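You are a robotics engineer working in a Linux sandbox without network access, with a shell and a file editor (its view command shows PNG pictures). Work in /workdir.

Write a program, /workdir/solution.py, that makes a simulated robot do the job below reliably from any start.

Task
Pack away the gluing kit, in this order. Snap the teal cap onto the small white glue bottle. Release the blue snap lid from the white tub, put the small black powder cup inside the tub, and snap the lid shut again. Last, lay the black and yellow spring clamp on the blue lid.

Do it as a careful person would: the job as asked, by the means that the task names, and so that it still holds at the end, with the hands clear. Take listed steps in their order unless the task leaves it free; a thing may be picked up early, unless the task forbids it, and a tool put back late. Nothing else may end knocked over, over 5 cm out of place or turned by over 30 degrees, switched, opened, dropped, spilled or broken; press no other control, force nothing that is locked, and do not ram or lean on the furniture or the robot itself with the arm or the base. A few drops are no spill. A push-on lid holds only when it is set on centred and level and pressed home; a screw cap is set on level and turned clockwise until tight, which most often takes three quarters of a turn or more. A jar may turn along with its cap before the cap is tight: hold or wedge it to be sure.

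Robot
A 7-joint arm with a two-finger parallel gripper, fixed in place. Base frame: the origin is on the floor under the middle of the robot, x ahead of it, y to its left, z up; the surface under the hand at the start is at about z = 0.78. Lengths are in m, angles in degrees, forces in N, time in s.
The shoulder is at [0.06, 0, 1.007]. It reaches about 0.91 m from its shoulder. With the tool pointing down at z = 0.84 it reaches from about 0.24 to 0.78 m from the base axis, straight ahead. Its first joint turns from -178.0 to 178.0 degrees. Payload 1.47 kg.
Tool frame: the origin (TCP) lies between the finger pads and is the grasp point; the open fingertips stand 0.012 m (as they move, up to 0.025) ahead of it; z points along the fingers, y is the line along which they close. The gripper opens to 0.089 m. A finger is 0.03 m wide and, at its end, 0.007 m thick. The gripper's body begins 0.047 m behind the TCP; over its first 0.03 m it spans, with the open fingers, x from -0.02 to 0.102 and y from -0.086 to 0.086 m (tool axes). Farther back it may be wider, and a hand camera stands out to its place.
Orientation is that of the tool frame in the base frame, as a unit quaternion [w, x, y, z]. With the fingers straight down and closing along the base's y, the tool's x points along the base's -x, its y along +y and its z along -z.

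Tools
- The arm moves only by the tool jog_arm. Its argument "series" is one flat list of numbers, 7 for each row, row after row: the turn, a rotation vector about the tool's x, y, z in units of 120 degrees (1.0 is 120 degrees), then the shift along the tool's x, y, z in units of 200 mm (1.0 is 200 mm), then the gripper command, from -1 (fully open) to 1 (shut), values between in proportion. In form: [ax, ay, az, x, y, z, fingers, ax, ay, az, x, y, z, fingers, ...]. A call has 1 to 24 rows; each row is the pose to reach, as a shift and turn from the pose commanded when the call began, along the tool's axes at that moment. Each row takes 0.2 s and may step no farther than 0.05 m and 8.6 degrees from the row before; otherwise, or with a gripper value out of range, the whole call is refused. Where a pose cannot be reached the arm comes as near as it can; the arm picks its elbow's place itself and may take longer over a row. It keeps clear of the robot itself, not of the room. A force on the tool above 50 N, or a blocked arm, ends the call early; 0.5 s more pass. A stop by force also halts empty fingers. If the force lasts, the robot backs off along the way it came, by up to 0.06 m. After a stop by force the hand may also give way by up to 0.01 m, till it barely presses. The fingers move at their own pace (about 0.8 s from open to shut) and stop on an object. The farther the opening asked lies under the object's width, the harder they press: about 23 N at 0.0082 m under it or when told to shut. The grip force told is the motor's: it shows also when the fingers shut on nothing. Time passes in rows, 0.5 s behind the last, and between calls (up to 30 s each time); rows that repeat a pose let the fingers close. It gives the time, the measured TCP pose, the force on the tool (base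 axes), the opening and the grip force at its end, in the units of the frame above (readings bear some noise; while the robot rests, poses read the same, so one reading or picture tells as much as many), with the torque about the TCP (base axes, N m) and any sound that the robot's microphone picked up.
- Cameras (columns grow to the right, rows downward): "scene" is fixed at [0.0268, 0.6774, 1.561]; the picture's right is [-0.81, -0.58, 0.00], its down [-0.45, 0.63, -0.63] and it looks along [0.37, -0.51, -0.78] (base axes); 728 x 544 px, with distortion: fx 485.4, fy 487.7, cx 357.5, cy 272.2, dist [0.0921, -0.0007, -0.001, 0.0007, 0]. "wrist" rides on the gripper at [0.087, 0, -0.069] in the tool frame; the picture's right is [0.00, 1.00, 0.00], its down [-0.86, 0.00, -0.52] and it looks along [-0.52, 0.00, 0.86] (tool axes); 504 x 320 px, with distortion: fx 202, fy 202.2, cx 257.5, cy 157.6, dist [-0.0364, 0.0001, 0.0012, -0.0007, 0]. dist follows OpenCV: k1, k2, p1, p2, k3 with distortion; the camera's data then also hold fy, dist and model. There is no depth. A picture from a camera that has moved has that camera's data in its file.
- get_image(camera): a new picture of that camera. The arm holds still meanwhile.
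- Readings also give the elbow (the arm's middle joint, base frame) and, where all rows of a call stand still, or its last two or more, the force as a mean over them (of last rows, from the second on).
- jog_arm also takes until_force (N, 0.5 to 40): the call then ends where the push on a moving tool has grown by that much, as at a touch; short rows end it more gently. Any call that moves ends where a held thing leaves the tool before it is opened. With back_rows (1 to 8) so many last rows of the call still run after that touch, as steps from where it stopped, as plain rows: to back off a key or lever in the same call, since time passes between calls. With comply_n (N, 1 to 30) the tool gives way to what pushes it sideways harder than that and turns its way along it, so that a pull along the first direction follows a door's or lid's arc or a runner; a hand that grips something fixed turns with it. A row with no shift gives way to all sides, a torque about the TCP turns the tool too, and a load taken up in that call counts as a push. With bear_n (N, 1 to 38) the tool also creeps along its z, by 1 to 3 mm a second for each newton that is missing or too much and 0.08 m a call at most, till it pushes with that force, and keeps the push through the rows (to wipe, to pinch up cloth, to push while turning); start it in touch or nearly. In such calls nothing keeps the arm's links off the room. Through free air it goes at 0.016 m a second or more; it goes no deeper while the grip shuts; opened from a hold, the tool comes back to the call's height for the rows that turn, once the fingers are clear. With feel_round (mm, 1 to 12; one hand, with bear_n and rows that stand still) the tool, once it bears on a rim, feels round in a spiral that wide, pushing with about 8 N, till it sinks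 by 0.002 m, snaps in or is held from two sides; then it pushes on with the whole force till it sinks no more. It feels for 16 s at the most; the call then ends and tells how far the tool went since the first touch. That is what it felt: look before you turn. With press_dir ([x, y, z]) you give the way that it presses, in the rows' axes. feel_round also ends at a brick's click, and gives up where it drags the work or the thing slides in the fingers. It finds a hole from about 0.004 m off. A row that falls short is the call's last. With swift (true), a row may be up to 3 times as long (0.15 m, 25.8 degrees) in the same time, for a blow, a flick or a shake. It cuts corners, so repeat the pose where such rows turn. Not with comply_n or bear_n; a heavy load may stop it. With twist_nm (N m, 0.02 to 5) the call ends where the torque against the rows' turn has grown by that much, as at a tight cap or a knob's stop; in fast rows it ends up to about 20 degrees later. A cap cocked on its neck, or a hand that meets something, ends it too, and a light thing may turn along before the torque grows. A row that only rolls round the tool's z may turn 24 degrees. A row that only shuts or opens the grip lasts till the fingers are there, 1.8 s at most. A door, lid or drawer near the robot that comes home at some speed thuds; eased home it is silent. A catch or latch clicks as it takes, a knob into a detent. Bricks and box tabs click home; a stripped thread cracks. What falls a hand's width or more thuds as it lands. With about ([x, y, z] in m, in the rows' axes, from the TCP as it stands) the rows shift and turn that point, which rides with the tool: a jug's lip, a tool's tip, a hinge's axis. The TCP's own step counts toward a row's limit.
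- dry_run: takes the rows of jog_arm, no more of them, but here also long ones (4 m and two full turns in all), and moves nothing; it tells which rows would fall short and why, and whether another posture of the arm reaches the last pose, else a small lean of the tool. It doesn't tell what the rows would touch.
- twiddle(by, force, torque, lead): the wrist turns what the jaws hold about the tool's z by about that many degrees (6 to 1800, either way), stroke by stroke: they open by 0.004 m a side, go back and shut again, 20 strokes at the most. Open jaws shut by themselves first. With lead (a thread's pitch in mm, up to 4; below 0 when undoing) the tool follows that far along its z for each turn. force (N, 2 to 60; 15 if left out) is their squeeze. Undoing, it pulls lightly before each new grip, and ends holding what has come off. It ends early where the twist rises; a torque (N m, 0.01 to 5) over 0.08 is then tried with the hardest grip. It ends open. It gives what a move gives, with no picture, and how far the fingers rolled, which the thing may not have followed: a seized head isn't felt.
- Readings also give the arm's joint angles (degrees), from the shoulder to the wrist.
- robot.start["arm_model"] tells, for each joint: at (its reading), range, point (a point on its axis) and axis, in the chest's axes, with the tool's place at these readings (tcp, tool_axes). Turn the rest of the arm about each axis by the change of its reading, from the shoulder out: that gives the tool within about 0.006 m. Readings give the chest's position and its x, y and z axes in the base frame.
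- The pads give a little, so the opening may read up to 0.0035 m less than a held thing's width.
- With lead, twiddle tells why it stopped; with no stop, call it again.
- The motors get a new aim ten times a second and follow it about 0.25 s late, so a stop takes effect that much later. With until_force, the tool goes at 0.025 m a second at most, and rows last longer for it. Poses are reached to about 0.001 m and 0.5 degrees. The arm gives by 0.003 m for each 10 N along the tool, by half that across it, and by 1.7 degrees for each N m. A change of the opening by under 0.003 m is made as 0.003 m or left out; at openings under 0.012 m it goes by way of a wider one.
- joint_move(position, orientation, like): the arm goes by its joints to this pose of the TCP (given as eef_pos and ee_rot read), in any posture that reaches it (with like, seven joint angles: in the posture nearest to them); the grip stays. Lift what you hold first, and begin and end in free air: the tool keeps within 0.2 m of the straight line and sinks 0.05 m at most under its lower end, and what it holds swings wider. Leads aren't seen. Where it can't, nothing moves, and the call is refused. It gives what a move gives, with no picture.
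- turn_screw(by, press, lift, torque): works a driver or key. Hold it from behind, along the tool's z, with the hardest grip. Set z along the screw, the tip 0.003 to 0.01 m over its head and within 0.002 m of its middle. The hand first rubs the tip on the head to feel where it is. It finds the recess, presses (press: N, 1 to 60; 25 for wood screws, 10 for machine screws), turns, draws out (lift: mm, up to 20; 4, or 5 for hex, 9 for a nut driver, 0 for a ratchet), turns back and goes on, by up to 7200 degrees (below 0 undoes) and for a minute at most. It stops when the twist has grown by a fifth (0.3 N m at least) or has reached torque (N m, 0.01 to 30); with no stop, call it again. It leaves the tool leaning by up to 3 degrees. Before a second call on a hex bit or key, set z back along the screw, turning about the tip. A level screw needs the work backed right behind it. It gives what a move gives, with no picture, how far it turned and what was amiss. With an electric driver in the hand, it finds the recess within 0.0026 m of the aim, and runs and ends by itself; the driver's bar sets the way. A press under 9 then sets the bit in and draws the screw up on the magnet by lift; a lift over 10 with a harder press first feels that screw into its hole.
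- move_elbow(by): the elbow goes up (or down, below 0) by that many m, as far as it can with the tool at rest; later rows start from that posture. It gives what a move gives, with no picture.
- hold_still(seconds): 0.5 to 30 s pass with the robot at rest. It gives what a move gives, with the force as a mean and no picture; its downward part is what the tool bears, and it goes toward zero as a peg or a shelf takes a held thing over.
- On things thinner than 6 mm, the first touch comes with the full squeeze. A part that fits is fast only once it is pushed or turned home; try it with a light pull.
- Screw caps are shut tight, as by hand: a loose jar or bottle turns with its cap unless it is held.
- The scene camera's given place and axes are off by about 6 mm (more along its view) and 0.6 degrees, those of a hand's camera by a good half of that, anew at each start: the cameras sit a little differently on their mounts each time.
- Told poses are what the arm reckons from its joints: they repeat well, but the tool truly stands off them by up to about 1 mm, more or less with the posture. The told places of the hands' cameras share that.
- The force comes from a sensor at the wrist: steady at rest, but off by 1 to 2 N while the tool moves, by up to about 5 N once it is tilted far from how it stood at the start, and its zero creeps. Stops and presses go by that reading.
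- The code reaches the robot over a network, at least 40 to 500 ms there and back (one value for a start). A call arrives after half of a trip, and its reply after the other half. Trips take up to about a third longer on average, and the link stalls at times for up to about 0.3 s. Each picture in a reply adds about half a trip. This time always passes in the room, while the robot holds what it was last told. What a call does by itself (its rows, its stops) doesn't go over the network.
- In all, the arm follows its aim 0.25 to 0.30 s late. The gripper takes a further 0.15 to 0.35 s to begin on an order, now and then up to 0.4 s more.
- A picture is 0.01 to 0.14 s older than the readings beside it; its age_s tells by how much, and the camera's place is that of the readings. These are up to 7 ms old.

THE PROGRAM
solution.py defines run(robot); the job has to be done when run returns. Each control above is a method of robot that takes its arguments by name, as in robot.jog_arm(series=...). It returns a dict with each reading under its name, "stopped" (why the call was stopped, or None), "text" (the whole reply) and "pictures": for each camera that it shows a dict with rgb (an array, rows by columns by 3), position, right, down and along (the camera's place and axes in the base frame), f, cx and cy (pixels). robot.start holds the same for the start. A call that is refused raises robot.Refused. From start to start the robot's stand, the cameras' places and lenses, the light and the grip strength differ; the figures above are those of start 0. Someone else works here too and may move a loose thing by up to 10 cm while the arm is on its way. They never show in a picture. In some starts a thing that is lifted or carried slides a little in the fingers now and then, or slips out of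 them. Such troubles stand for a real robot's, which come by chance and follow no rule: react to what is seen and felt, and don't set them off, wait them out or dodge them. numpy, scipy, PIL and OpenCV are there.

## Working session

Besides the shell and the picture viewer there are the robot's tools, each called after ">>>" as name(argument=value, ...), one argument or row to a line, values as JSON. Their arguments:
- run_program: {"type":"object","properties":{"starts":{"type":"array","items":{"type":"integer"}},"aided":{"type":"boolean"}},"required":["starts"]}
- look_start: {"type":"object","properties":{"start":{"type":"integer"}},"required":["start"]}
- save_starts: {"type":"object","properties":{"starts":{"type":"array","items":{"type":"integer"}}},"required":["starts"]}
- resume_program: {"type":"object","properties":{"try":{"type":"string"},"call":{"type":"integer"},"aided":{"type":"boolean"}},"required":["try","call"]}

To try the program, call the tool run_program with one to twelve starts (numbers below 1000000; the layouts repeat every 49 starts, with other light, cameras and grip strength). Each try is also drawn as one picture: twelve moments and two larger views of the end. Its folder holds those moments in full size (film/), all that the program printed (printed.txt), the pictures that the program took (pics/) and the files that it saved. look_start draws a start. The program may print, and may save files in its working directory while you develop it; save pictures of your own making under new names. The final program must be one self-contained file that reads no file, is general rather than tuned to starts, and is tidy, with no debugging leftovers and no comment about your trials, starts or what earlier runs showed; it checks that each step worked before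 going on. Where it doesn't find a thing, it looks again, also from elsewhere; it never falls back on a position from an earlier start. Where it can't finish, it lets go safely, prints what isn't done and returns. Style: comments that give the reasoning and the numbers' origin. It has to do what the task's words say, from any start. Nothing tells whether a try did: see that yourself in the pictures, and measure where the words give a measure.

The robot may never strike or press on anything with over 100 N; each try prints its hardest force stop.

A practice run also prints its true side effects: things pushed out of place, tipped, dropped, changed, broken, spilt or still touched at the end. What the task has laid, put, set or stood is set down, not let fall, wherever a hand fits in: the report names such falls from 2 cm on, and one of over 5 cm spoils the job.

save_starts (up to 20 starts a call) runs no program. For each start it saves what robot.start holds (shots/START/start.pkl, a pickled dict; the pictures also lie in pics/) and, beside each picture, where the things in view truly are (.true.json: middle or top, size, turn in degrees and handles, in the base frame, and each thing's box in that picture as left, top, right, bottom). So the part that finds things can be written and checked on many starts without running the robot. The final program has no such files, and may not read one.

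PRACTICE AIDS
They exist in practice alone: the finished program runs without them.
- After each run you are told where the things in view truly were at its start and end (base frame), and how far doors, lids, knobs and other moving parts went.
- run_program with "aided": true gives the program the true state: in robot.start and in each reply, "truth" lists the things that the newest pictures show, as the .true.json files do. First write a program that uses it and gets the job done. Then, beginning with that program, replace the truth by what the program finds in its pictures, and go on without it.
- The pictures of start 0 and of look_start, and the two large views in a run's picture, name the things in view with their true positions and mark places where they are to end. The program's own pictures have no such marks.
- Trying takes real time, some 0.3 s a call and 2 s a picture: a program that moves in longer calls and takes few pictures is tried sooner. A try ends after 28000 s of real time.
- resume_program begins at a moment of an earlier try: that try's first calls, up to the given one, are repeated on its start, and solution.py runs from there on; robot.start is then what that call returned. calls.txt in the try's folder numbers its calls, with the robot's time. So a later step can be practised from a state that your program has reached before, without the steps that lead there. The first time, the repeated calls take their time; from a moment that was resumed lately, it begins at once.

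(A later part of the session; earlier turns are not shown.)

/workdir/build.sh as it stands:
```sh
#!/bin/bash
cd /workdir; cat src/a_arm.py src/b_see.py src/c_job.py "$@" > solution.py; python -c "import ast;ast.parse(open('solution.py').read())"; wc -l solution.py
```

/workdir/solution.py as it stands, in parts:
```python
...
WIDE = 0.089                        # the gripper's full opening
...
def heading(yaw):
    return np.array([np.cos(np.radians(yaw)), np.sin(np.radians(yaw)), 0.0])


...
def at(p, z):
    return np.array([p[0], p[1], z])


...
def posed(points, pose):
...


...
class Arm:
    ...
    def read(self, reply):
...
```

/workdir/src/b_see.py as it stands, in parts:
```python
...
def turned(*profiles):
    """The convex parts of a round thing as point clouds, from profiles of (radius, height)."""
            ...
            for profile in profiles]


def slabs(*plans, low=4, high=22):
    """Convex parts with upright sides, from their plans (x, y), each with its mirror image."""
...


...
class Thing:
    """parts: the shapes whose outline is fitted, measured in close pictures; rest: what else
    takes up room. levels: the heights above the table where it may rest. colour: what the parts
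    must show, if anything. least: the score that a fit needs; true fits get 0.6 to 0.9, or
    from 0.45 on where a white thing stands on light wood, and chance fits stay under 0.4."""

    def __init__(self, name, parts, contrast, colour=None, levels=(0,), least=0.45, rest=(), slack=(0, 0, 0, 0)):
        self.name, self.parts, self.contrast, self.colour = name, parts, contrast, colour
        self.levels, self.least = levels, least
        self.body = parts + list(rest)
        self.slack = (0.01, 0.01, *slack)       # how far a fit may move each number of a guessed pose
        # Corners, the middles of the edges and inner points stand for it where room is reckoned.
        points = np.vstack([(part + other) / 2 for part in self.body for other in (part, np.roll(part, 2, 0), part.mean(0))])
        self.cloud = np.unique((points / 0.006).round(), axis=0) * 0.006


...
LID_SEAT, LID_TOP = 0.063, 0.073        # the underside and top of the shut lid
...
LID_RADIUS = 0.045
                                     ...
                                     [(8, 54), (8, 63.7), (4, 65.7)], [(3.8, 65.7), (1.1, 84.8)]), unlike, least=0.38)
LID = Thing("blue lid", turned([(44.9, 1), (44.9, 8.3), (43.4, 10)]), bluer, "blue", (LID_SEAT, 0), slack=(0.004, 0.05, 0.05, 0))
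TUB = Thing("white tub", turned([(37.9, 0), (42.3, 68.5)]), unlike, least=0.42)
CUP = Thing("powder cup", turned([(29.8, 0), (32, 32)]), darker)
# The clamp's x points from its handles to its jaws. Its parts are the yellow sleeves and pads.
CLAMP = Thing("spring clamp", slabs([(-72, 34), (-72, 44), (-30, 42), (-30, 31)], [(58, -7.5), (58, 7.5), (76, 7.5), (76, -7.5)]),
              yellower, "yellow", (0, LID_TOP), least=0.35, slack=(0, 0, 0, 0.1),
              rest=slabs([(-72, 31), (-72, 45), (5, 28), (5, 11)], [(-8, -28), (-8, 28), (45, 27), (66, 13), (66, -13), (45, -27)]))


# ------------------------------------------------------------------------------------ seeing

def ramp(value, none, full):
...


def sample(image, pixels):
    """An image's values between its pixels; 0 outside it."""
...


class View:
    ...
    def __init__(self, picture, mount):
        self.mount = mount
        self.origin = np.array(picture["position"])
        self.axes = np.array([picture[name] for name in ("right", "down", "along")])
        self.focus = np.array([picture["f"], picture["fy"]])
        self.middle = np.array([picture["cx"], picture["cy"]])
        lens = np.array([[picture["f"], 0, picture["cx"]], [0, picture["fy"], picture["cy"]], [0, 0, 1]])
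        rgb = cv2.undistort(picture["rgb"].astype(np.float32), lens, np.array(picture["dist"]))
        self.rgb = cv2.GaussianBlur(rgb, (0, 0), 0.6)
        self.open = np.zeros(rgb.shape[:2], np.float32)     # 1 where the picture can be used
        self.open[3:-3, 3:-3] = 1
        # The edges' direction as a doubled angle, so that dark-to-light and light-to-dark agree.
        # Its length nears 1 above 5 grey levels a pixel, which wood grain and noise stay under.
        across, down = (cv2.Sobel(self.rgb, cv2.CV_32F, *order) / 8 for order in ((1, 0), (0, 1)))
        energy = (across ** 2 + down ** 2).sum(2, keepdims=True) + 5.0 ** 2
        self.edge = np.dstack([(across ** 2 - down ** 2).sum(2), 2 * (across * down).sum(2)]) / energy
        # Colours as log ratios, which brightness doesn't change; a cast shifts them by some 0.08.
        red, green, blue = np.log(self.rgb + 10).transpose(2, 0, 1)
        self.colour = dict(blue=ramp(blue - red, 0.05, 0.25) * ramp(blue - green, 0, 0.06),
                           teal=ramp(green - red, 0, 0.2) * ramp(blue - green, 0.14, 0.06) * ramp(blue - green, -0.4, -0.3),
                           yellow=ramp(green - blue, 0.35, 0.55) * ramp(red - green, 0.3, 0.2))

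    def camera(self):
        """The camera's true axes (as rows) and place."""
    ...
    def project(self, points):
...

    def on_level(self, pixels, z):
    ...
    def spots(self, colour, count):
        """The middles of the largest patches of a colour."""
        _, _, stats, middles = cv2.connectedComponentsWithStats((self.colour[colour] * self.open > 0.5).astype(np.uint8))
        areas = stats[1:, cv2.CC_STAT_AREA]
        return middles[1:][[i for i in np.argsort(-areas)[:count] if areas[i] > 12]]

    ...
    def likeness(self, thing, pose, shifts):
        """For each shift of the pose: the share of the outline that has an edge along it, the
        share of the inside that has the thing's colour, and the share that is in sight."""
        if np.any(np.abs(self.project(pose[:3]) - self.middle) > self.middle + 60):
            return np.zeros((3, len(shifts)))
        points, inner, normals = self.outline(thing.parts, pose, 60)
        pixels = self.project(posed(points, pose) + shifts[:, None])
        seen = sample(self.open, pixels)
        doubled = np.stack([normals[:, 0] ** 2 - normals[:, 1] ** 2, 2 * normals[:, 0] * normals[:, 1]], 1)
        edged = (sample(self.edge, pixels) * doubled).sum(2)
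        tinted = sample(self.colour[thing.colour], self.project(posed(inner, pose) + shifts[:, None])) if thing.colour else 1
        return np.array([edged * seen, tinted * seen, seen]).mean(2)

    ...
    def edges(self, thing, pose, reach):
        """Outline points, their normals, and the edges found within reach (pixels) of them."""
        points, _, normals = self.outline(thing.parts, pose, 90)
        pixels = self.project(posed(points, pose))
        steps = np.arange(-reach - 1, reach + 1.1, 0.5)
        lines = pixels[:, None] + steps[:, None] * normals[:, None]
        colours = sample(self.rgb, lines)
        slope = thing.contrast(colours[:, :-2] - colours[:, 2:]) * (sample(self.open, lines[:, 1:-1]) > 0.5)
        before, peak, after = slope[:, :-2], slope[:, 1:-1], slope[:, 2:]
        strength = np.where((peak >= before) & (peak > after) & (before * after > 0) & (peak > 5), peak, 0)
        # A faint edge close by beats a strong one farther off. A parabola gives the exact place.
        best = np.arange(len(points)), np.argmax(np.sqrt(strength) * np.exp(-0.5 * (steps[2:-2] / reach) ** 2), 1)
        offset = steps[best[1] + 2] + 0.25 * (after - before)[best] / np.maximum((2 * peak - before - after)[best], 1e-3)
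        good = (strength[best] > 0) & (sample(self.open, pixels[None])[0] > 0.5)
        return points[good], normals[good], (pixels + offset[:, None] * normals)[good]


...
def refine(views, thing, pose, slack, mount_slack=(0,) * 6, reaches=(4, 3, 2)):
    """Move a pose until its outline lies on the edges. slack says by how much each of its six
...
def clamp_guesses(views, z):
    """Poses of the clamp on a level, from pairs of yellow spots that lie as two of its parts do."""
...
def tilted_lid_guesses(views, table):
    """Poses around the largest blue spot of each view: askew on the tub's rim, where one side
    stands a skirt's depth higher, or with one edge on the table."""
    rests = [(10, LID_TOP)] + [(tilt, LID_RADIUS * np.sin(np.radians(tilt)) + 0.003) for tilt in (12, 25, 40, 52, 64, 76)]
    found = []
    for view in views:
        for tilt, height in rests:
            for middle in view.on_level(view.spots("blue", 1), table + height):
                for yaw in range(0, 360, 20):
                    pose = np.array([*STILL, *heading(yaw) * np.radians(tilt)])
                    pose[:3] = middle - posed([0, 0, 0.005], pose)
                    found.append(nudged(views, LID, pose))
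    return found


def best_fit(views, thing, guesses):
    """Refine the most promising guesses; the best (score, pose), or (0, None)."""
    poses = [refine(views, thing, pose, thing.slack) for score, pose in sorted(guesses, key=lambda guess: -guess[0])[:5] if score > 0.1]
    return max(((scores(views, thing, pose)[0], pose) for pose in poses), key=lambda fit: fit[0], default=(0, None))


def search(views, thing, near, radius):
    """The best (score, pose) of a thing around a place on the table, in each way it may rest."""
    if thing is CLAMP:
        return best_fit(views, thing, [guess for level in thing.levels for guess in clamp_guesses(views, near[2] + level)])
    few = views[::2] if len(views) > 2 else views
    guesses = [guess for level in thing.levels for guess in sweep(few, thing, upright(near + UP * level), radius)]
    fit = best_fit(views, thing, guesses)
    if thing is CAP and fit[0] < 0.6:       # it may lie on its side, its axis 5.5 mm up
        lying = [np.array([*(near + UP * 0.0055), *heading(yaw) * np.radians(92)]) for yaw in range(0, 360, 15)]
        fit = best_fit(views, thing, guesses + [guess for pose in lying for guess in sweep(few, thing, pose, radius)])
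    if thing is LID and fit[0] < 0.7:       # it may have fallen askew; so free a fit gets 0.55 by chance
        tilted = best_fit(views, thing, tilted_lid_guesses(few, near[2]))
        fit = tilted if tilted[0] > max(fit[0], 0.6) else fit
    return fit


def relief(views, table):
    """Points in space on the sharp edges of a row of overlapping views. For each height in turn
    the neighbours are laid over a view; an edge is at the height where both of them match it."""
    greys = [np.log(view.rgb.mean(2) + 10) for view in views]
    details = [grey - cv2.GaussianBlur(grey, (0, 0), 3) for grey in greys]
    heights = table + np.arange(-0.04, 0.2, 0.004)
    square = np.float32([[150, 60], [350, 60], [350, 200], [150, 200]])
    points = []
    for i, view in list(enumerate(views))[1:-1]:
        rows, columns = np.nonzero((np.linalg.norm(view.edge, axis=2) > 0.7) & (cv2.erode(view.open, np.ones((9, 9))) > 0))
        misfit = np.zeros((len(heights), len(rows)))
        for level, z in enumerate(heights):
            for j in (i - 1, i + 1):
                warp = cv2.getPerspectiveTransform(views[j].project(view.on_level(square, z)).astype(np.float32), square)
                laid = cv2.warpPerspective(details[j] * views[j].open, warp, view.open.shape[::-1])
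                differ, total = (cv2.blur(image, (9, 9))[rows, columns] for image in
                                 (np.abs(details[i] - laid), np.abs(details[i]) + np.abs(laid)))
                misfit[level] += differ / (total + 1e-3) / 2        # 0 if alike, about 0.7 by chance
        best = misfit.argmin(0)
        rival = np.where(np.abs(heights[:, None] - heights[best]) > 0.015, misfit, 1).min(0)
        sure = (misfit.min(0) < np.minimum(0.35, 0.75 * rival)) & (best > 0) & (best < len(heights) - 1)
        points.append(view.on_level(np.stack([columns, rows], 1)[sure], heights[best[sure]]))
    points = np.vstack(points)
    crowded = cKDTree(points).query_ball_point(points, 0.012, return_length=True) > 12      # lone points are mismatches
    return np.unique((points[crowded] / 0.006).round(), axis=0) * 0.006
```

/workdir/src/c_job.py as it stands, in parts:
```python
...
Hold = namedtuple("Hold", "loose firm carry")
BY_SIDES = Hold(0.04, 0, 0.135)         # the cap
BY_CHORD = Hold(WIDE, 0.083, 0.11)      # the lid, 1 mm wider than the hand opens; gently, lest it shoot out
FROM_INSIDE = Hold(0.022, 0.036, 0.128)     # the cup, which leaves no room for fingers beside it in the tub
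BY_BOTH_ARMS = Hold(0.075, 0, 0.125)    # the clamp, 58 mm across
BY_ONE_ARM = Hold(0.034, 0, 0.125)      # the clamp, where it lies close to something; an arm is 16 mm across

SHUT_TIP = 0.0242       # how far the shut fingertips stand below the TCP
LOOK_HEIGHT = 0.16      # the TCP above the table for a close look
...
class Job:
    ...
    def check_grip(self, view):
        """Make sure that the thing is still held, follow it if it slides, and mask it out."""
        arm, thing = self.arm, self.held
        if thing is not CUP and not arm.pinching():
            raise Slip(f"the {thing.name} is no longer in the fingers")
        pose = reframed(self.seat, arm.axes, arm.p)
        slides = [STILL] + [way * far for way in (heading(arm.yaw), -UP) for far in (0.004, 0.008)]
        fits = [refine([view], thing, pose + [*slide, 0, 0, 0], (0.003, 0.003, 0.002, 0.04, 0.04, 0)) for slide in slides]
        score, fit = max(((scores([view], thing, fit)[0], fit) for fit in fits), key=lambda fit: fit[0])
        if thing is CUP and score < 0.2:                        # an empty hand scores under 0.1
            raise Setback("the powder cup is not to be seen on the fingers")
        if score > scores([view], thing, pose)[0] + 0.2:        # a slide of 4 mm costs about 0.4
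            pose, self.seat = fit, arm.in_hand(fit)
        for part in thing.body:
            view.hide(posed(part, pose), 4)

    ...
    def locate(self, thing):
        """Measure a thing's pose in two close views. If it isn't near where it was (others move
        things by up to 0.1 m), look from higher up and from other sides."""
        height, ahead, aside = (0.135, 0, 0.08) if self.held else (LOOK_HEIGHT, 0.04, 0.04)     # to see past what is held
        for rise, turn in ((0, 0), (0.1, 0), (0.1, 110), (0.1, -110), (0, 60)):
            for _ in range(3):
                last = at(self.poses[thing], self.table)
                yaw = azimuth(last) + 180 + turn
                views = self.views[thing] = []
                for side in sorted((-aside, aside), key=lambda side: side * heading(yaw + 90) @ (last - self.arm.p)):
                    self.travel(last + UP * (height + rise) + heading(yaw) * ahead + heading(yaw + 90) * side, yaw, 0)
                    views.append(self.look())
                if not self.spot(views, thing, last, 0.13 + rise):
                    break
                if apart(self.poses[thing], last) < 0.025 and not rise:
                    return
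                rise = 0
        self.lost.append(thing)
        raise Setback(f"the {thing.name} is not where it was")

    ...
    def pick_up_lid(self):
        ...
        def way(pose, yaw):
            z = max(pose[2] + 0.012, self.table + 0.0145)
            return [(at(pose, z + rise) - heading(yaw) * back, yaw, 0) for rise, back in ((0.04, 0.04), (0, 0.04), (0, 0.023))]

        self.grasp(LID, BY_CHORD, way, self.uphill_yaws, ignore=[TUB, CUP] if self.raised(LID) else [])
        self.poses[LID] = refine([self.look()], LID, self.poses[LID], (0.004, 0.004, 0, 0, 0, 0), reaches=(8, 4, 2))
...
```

View /tmp/m.png

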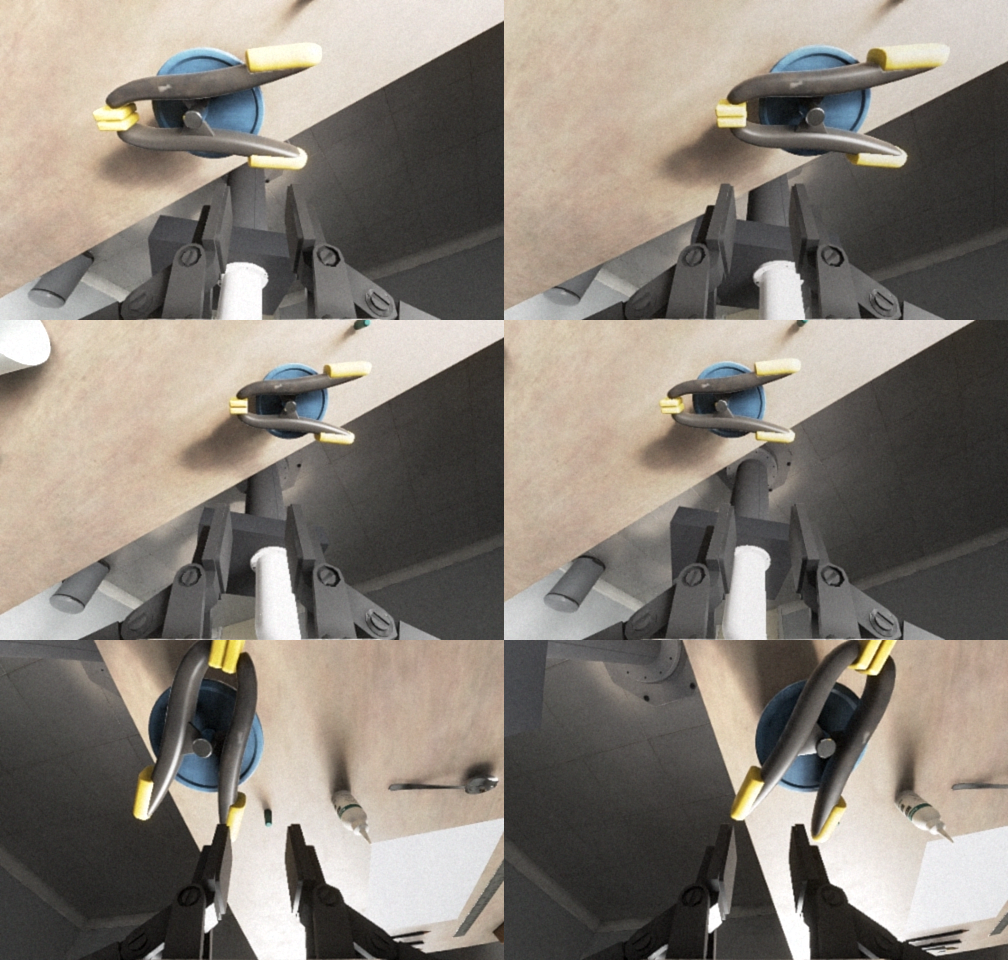

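```bash
cd /workdir && python - <<'EOF'
def rep(a,b,cnt=1):
    global s
    assert s.count(a)==cnt,(a,s.count(a))
    s=s.replace(a,b)
p='src/b_see.py'; s=open(p).read()
rep('''        points = np.vstack([(part + other) / 2 for part in self.body for other in (part, np.roll(part, 2, 0), part.mean(0))])
''','''        points = np.vstack([(part + other) / 2 for part in self.body
                            for other in (part, np.roll(part, 2, 0), part.mean(0))])
''')
rep('''    must show, if anything. least: the score that a fit needs; true fits get 0.6 to 0.9, or
    from 0.45 on where a white thing stands on light wood, and chance fits stay under 0.4."""''',
'''    must show, if anything. least: the score that a fit needs. A sharp outline gives 0.6 to 0.9,
    white or yellow on light wood 0.4 to 0.6, and chance under 0.4, or under 0.2 with a colour."""''')
rep('''LID = Thing("blue lid", turned([(44.9, 1), (44.9, 8.3), (43.4, 10)]), bluer, "blue", (LID_SEAT, 0), slack=(0.004, 0.05, 0.05, 0))
''','''LID = Thing("blue lid", turned([(44.9, 1), (44.9, 8.3), (43.4, 10)]), bluer, "blue", (LID_SEAT, 0),
            slack=(0.004, 0.05, 0.05, 0))
''')
rep('''CLAMP = Thing("spring clamp", slabs([(-72, 34), (-72, 44), (-30, 42), (-30, 31)], [(58, -7.5), (58, 7.5), (76, 7.5), (76, -7.5)]),
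              yellower, "yellow", (0, LID_TOP), least=0.35, slack=(0, 0, 0, 0.1),
              rest=slabs([(-72, 31), (-72, 45), (5, 28), (5, 11)], [(-8, -28), (-8, 28), (45, 27), (66, 13), (66, -13), (45, -27)]))
''','''CLAMP = Thing("spring clamp", slabs([(-72, 34), (-72, 44), (-30, 42), (-30, 31)],
                                    [(58, -7.5), (58, 7.5), (76, 7.5), (76, -7.5)]),
              yellower, "yellow", (0, LID_TOP), least=0.3, slack=(0, 0, 0, 0.1),
              rest=slabs([(-72, 31), (-72, 45), (5, 28), (5, 11)],
                         [(-8, -28), (-8, 28), (45, 27), (66, 13), (66, -13), (45, -27)]))
''')
rep('''        self.colour = dict(blue=ramp(blue - red, 0.05, 0.25) * ramp(blue - green, 0, 0.06),
                           teal=ramp(green - red, 0, 0.2) * ramp(blue - green, 0.14, 0.06) * ramp(blue - green, -0.4, -0.3),
                           yellow=ramp(green - blue, 0.35, 0.55) * ramp(red - green, 0.3, 0.2))
''','''        self.colour = dict(
            blue=ramp(blue - red, 0.05, 0.25) * ramp(blue - green, 0, 0.06),
            teal=ramp(green - red, 0, 0.2) * ramp(blue - green, 0.14, 0.06) * ramp(blue - green, -0.4, -0.3),
            yellow=ramp(green - blue, 0.35, 0.55) * ramp(red - green, 0.3, 0.2))
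''')
rep('''        _, _, stats, middles = cv2.connectedComponentsWithStats((self.colour[colour] * self.open > 0.5).astype(np.uint8))
''','''        _, _, stats, middles = cv2.connectedComponentsWithStats(np.uint8(self.colour[colour] * self.open > 0.5))
''')
rep('''        tinted = sample(self.colour[thing.colour], self.project(posed(inner, pose) + shifts[:, None])) if thing.colour else 1
''','''        tinted = 1
        if thing.colour:
            tinted = sample(self.colour[thing.colour], self.project(posed(inner, pose) + shifts[:, None]))
''')
rep('''        offset = steps[best[1] + 2] + 0.25 * (after - before)[best] / np.maximum((2 * peak - before - after)[best], 1e-3)
''','''        bend = np.maximum((2 * peak - before - after)[best], 1e-3)
        offset = steps[best[1] + 2] + 0.25 * (after - before)[best] / bend
''')
rep('''    rests = [(10, LID_TOP)] + [(tilt, LID_RADIUS * np.sin(np.radians(tilt)) + 0.003) for tilt in (12, 25, 40, 52, 64, 76)]
    found = []
    for view in views:
        for tilt, height in rests:
''','''    leaning = [(tilt, LID_RADIUS * np.sin(np.radians(tilt)) + 0.003) for tilt in (12, 25, 40, 52, 64, 76)]
    found = []
    for view in views:
        for tilt, height in [(10, LID_TOP), *leaning]:
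''')
rep('''    poses = [refine(views, thing, pose, thing.slack) for score, pose in sorted(guesses, key=lambda guess: -guess[0])[:5] if score > 0.1]
''','''    best = sorted(guesses, key=lambda guess: -guess[0])[:5]
    poses = [refine(views, thing, pose, thing.slack) for score, pose in best if score > 0.1]
''')
rep('''        return best_fit(views, thing, [guess for level in thing.levels for guess in clamp_guesses(views, near[2] + level)])
''','''        guesses = [guess for level in thing.levels for guess in clamp_guesses(views, near[2] + level)]
        return best_fit(views, thing, guesses)
''')
rep('''        rows, columns = np.nonzero((np.linalg.norm(view.edge, axis=2) > 0.7) & (cv2.erode(view.open, np.ones((9, 9))) > 0))
''','''        rows, columns = np.nonzero(np.linalg.norm(view.edge, axis=2) * cv2.erode(view.open, np.ones((9, 9))) > 0.7)
''')
rep('''cv2.getPerspectiveTransform(views[j].project(view.on_level(square, z)).astype(np.float32), square)''','''cv2.getPerspectiveTransform(np.float32(views[j].project(view.on_level(square, z))), square)''')
open(p,'w').write(s)

p='src/c_job.py'; s=open(p).read()
rep('''BY_SIDES = Hold(0.04, 0, 0.135)         # the cap
BY_CHORD = Hold(WIDE, 0.083, 0.11)      # the lid, 1 mm wider than the hand opens; gently, lest it shoot out
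FROM_INSIDE = Hold(0.022, 0.036, 0.128)     # the cup, which leaves no room for fingers beside it in the tub
BY_BOTH_ARMS = Hold(0.075, 0, 0.125)    # the clamp, 58 mm across
BY_ONE_ARM = Hold(0.034, 0, 0.125)      # the clamp, where it lies close to something; an arm is 16 mm across
''','''BY_SIDES = Hold(0.04, 0, 0.135)             # the cap
BY_CHORD = Hold(WIDE, 0.083, 0.11)          # the lid, 1 mm wider than the hand opens; gently, lest it shoot out
FROM_INSIDE = Hold(0.022, 0.036, 0.128)     # the cup, which leaves no room for fingers beside it in the tub
BY_BOTH_ARMS = Hold(0.075, 0, 0.125)        # the clamp, 58 mm across
BY_ONE_ARM = Hold(0.034, 0, 0.125)          # the clamp, where it lies close to something; 16 mm across
''')
rep('''        fits = [refine([view], thing, pose + [*slide, 0, 0, 0], (0.003, 0.003, 0.002, 0.04, 0.04, 0)) for slide in slides]
''','''        slack = 0.003, 0.003, 0.002, 0.04, 0.04, 0
        fits = [refine([view], thing, pose + [*slide, 0, 0, 0], slack) for slide in slides]
''')
rep('''        things by up to 0.1 m), look from higher up and from other sides."""
        height, ahead, aside = (0.135, 0, 0.08) if self.held else (LOOK_HEIGHT, 0.04, 0.04)     # to see past what is held
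''','''        things by up to 0.1 m), look from higher up and from other sides. With something in the
        hand, the views lie farther apart to see past it."""
        height, ahead, aside = (0.135, 0, 0.08) if self.held else (LOOK_HEIGHT, 0.04, 0.04)
''')
rep('''            return [(at(pose, z + rise) - heading(yaw) * back, yaw, 0) for rise, back in ((0.04, 0.04), (0, 0.04), (0, 0.023))]
''','''            return [(at(pose, z + rise) - heading(yaw) * back, yaw, 0)
                    for rise, back in ((0.04, 0.04), (0, 0.04), (0, 0.023))]
''')
open(p,'w').write(s)
EOF
./build.sh; awk 'length>120{print FILENAME": "FNR": "length}' solution.py; sed -n 1,330p src/c_job.py
```

```text
1197 solution.py


# ----------------------------------------------------------------------------------- the job

# How a thing is held: the opening that the fingers come and go with, the opening that holds it,
# and the TCP's height above the table while it is carried, which just clears where it goes to.
Hold = namedtuple("Hold", "loose firm carry")
BY_SIDES = Hold(0.04, 0, 0.135)             # the cap
BY_CHORD = Hold(WIDE, 0.083, 0.11)          # the lid, 1 mm wider than the hand opens; gently, lest it shoot out
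FROM_INSIDE = Hold(0.022, 0.036, 0.128)     # the cup, which leaves no room for fingers beside it in the tub
BY_BOTH_ARMS = Hold(0.075, 0, 0.125)        # the clamp, 58 mm across
BY_ONE_ARM = Hold(0.034, 0, 0.125)          # the clamp, where it lies close to something; 16 mm across

SHUT_TIP = 0.0242       # how far the shut fingertips stand below the TCP
LOOK_HEIGHT = 0.16      # the TCP above the table for a close look
ROOMY = 0.02            # more room than this around the hand is of no further use
TRIES = 12


class Job:
    """A stance is the hand's (place, yaw, pitch)."""

    def __init__(self, robot):
        self.robot, self.arm = robot, Arm(robot)
        self.mount = np.zeros(6)
        self.table = ROUGH_TABLE
        self.middle = azimuth(self.arm.p)       # of the work, seen from the shoulder
        self.poses = {}                         # where each thing was last seen or put
        self.views = {}                         # the close views in which it was last measured
        self.lost = []                          # things that have to be searched for anew
        self.marks = np.zeros((0, 3))           # points on the edges of all other things
        self.held = None
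        self.hold = None                        # how it is held
        self.seat = None                        # its pose in the tool frame
        self.home = None                        # the stance in which it was picked up
        self.way_out = None                     # while the hand is at a thing: (opening, place) to leave with
        self.tries = 0                          # failed tries of the present step
        self.regrips = 0                        # failed grips on the lid

    def raised(self, thing):
        """Whether a thing rests on another rather than on the table."""
        return self.poses[thing][2] > self.table + 0.05

    # Looking

    def look(self):
        arm = self.arm
        view = View(self.robot.get_image(camera="wrist")["pictures"]["wrist"], self.mount)
        for block in hand_blocks(arm.width):    # until it is calibrated, the camera may be 12 pixels off
            view.hide(arm.p + block @ arm.axes.T, 2 if self.mount.any() else 12)
        if self.held:
            self.check_grip(view)
        return view

    def check_grip(self, view):
        """Make sure that the thing is still held, follow it if it slides, and mask it out."""
        arm, thing = self.arm, self.held
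        if thing is not CUP and not arm.pinching():
            raise Slip(f"the {thing.name} is no longer in the fingers")
        pose = reframed(self.seat, arm.axes, arm.p)
        slides = [STILL] + [way * far for way in (heading(arm.yaw), -UP) for far in (0.004, 0.008)]
        slack = 0.003, 0.003, 0.002, 0.04, 0.04, 0
        fits = [refine([view], thing, pose + [*slide, 0, 0, 0], slack) for slide in slides]
        score, fit = max(((scores([view], thing, fit)[0], fit) for fit in fits), key=lambda fit: fit[0])
        if thing is CUP and score < 0.2:                        # an empty hand scores under 0.1
            raise Setback("the powder cup is not to be seen on the fingers")
        if score > scores([view], thing, pose)[0] + 0.2:        # a slide of 4 mm costs about 0.4
            pose, self.seat = fit, arm.in_hand(fit)
        for part in thing.body:
            view.hide(posed(part, pose), 4)

    def survey(self, aside=0):
        """Seven overlapping views straight down, along an arc around the shoulder: over the work,
        or so many degrees to one side of it and coming back toward it."""
        turns = self.middle + aside + np.arange(39, -40, -13) * (-1 if aside < 0 else 1)
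        self.go_round(turns[0])
        self.arm.opening, views = 0, []                 # shut fingers hide the least
        for i, turn in enumerate(turns):
            self.arm.move(at(SHOULDER, self.table + 0.3) + heading(turn) * (0.44, 0.5)[i % 2], turn + 180, -31)
            views.append(self.look())
        return views

    def spot(self, views, thing, near, radius):
        """Search some views for a thing and note its pose; tells whether it is there."""
        score, pose = search(views, thing, at(near, self.table), radius)
        if score < thing.least:
            return False
        if thing is LID and TUB in self.poses and pose[2] < self.table + 0.03 and apart(pose, self.poses[TUB]) < 0.06:
            return False        # in bluish light the open tub can pass for a lid that lies where it stands
        self.poses[thing] = pose
        return True

    def find(self, views=None):
        """Search for the lost things around the middle of the work, then to both sides of it."""
        for aside in (0, 70, -70):
            if self.lost:
                with suppress(Setback, self.robot.Refused):     # a side that can't be reached is left out
                    views = views if views and not aside else self.survey(aside)
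                    near = at(SHOULDER, 0) + heading(self.middle + aside) * 0.47
                    self.lost = [thing for thing in self.lost if not self.spot(views, thing, near, 0.5)]
        if self.lost:
            raise Setback(f"the {self.lost[0].name} is nowhere to be seen")

    def mark_others(self, views):
        marks = relief(views, self.table)
        kit = cKDTree(np.vstack([posed(thing.cloud, pose)[:, :2] for thing, pose in self.poses.items()]))
        self.marks = marks[kit.query(marks[:, :2])[0] > 0.015]

    def look_round(self):
        """Take stock of the table anew, since something may have been moved into the way."""
        views = self.survey()
        for thing, pose in list(self.poses.items()):
            if scores(views, thing, pose)[0] < thing.least:
                self.spot(views, thing, pose, 0.13)
        self.mark_others(views)
        self.find(views)

    def locate(self, thing):
        """Measure a thing's pose in two close views. If it isn't near where it was (others move
        things by up to 0.1 m), look from higher up and from other sides. With something in the
        hand, the views lie farther apart to see past it."""
        height, ahead, aside = (0.135, 0, 0.08) if self.held else (LOOK_HEIGHT, 0.04, 0.04)
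        for rise, turn in ((0, 0), (0.1, 0), (0.1, 110), (0.1, -110), (0, 60)):
            for _ in range(3):
                last = at(self.poses[thing], self.table)
                yaw = azimuth(last) + 180 + turn
                views = self.views[thing] = []
                for side in sorted((-aside, aside), key=lambda side: side * heading(yaw + 90) @ (last - self.arm.p)):
                    self.travel(last + UP * (height + rise) + heading(yaw) * ahead + heading(yaw + 90) * side, yaw, 0)
                    views.append(self.look())
                if not self.spot(views, thing, last, 0.13 + rise):
                    break
                if apart(self.poses[thing], last) < 0.025 and not rise:
                    return
                rise = 0
        self.lost.append(thing)
        raise Setback(f"the {thing.name} is not where it was")

    def cup_in_tub(self):
        """The tub's floor is dark either way, but the black cup also hides the lower part of the
        far wall. Against the top of that wall it reads about 0.15 with the cup and 0.7 without."""
        def brightness(view, z):
            tub = self.poses[TUB][:3]
            far = bearing(tub - view.camera()[1])
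            arc = np.array([tub + heading(far + turn) * 0.038 + UP * z for turn in range(-40, 41, 5)])
            return np.median(sample(view.rgb, view.project(arc)))

        self.locate(TUB)
        return np.mean([brightness(view, 0.026) / brightness(view, 0.06) for view in self.views[TUB]]) < 0.38

    def clamp_on_lid(self):
        self.locate(CLAMP)
        return self.raised(CLAMP) and apart(self.poses[CLAMP], self.poses[LID]) < 0.015

    # Getting about

    def standing_marks(self):
        return self.marks[self.marks[:, 2] > self.table + 0.012]        # lower ones are flat things and shadows

    def obstacles(self, *but):
        """All that stands on the table, filled in down to it."""
        tops = [posed(thing.cloud, pose) for thing, pose in self.poses.items() if thing not in (self.held, *but)]
        tops = np.vstack([self.standing_marks(), *tops])
        return cKDTree(np.vstack([tops - UP * drop for drop in np.arange(0, 0.15, 0.015)]))

    def room(self, obstacles, stances):
        """The least gap that the hand and what it holds leave to the obstacles."""
        balls = hand_balls(self.arm.opening)
        if self.held:
            balls = np.vstack([balls, np.pad(posed(self.held.cloud, self.seat), ((0, 0), (0, 1)))])
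        centres = np.array([p + balls[:, :3] @ attitude(yaw, pitch).T for p, yaw, pitch in stances])
        return min(ROOMY, (obstacles.query(centres, distance_upper_bound=0.1)[0] - balls[:, 3]).min())

    def travel(self, p, yaw, pitch):
        """Go up as far as the things on the way call for, across, and down under guard."""
        arm, obstacles = self.arm, self.obstacles()
        course, z = arm.course(p, yaw, pitch, 0.015), max(arm.p[2], p[2])
        while z < self.table + 0.3 and self.room(obstacles, [(at(row, z), *row[3:5]) for row in course]) < 0.012:
            z += 0.01
        step = 0.025 if self.held else 0.04
        arm.rise(z, step=step)
        arm.move(drawn_in(at(p, z)), yaw, pitch, step)
        if z > p[2] + 0.002:
            arm.slide(p, yaw, pitch, force=6, step=0.01)

    def go_round(self, goal):
        """Swing to an azimuth in the plain posture; high up, since the joints' way may sag by
        50 mm, and in stages, since it has to keep near the straight line."""
        self.arm.rise(self.table + 0.32)
        start = azimuth(self.arm.p)
        for turn in np.linspace(start, goal, 2 + int(abs(goal - start) / 75))[1:]:
            self.arm.swing(at(SHOULDER, self.table + 0.32) + heading(turn) * 0.44, turn + 180)

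    def any_yaw(self, pose):
        """Facing the robot if there is room, else turned from there; a new try begins on another
        side. The lid's rim sits well in the pads every sixteenth of a turn and badly in between,
        so the yaws keep to such steps, and all shift when the lid has sat badly."""
        yaws = np.arange(0, 360, 22.5) + (0, 11, 5, 17)[self.regrips % 4]
        return np.roll(sorted(yaws, key=lambda yaw: heading(yaw) @ heading(azimuth(pose)))[:12], -3 * (self.tries % 3))

    def uphill_yaws(self, pose):
        """A tilted thing is taken from its low side, with both fingers at one height."""
        return self.any_yaw(pose) if tilt_of(pose) < 6 else [uphill(pose) + turn for turn in (0, -8, 8)]

    def flat_yaws(self, pose):
        """A flat hand has to lie across the line from the shoulder: in line with it, the offset
        link of the wrist hangs down to the table."""
        first = -1 if self.tries % 2 else 1
        return [azimuth(pose) + 180 + side * turn for side in (first, -first) for turn in (70, 80, 60, 90, 100, 110)]

    def approach(self, thing, way, yaws=None, ignore=()):
        """Bring the hand to its work on a thing. way(pose, yaw) gives the stances to go through;
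        from the first of them the thing is looked at once more. yaws(pose) gives the yaws that
        will do, the best first; the roomiest in reach is taken. What a held thing is brought to
        has been measured before it was picked up, which will do unless there was a setback."""
        arm = self.arm
        for again in range(3):
            if again or self.tries or not self.held:
                self.locate(thing)
            pose, obstacles = self.poses[thing], self.obstacles(thing, *ignore)
            choices = sorted((yaws or self.any_yaw)(pose), key=lambda yaw: -self.room(obstacles, way(pose, yaw)))
            yaw = next((yaw for yaw in choices if arm.reaches(*way(pose, yaw)[-1])), None)
            if yaw is None:
                raise Setback(f"the {thing.name} is out of reach")
            self.travel(*way(pose, yaw)[0])
            view = self.look()
            pose = refine([*self.views[thing], view], thing, pose, thing.slack, reaches=(6, 3, 2))
            if view.confirms(thing, pose):
                break
        else:
            raise Setback(f"the {thing.name} doesn't stay put")
        self.poses[thing] = pose
        hover, *stances = way(pose, yaw)
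        arm.move(*hover, within=0.001)
        self.way_out = arm.opening, hover[0]
        for stance in stances:
            arm.slide(*stance)

    def touch(self, z, tolerance, what):
        """Feel straight down for something that has to be met with the TCP at this height."""
        if not self.arm.feel(at(self.arm.p, z - tolerance), step=0.002) or self.arm.p[2] > z + tolerance:
            raise Setback(what + " is not at the height it should be")

    def leave(self):
        """Let go, and take the hand back the way it came and up."""
        arm = self.arm
        opening, place = self.way_out
        if self.held:
            self.poses[self.held] = reframed(self.seat, arm.axes, arm.p)
            opening = self.hold.loose
            place = arm.p - heading(arm.yaw) * (0.014 if self.held is LID else 0)   # off the chord
        self.held, self.way_out = None, (opening, place)
        if opening != arm.opening:
            arm.grip(opening)
        if apart(place, arm.p) > 0.004:
            with suppress(Setback):         # as far as it goes
                arm.move(at(place, arm.p[2]), step=0.007)
        arm.rise(self.table + LOOK_HEIGHT, step=0.02)
        self.way_out = None

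    # Handling

    def grasp(self, thing, hold, way, yaws=None, ignore=()):
        self.hold, self.arm.opening = hold, hold.loose
        self.approach(thing, way, yaws, ignore)
        self.arm.grip(hold.firm)

    def lift(self, thing):
        arm = self.arm
        if thing is not CUP and not arm.pinching():
            raise Setback(f"the fingers got no hold of the {thing.name}")
        self.held, self.seat, self.home = thing, arm.in_hand(self.poses[thing]), (arm.p, arm.yaw, arm.pitch)
        self.way_out = None
        arm.rise(self.table + self.hold.carry, step=0.015)
        self.look()

    def level_pitch(self):
        """The pitch at which the held thing is upright."""
        axis = axes_of(self.seat)[:, 2]
        return np.degrees(np.arctan2(-axis[0], -axis[2]))

    def laying(self, place, level, yaw, lean=0):
        """The stance that holds the held thing over a place, its underside at a level above the
        table, upright or leaning toward the camera."""
        pitch = self.level_pitch() + lean
        return at(place, self.table + level) - attitude(yaw, pitch) @ self.seat[:3], yaw, pitch

    def set_down(self, level, tolerance):
        """Lower the held thing, and let go only if it comes to rest at that level."""
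        self.touch(self.laying(self.arm.p, level, self.arm.yaw)[0][2], tolerance, "the " + self.held.name)
        self.leave()

    def set_on(self, base, level, hover, tolerance, ignore=()):
        def way(pose, yaw):
            return [self.laying(pose, level + rise, yaw) for rise in (hover, tolerance + 0.004)]

        self.approach(base, way, self.flat_yaws if self.level_pitch() < -45 else None, ignore)
        self.set_down(level, tolerance)

    def point_at(self, thing, height, ignore=()):
        """Bring the shut fingertips over a thing's middle, to a height above the table."""
        self.arm.opening = 0
        self.approach(thing, lambda pose, yaw: [(at(pose, self.table + height + SHUT_TIP), yaw, 0)], ignore=ignore)

    def tap(self, thing, top, tolerance, ignore=()):
        self.point_at(thing, top + tolerance + 0.012, ignore)
        self.touch(self.table + top + SHUT_TIP, tolerance, "the top of the " + thing.name)

    def press_home(self, thing, top, base):
        self.tap(thing, top, 0.003, [base])
        self.arm.press()
        self.leave()
        if self.arm.sound != "snap":
            raise Setback(f"the {thing.name} didn't snap on")

    def release_lid(self):
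        """Clasp the tub from the side just under the lid's rim, then raise the back of the hand:
        the fingers hold the tub down while their upper edges lever the rim up until it pops."""
        arm = self.arm

        def way(pose, yaw):
            corner = at(pose, self.table + 0.0555) - heading(yaw) * 0.004     # of the fingertips
            p = corner - attitude(yaw, -78) @ [0.015, 0, 0.0145]
            return [(p + heading(yaw) * back, yaw, -78) for back in (0.075, 0)]

        arm.opening = WIDE
        self.approach(LID, way, self.flat_yaws, ignore=[TUB])
        arm.grip(0)
        if arm.width < 0.07:                # the tub is 80 mm wide there
            raise Setback("the fingers missed the tub")
```

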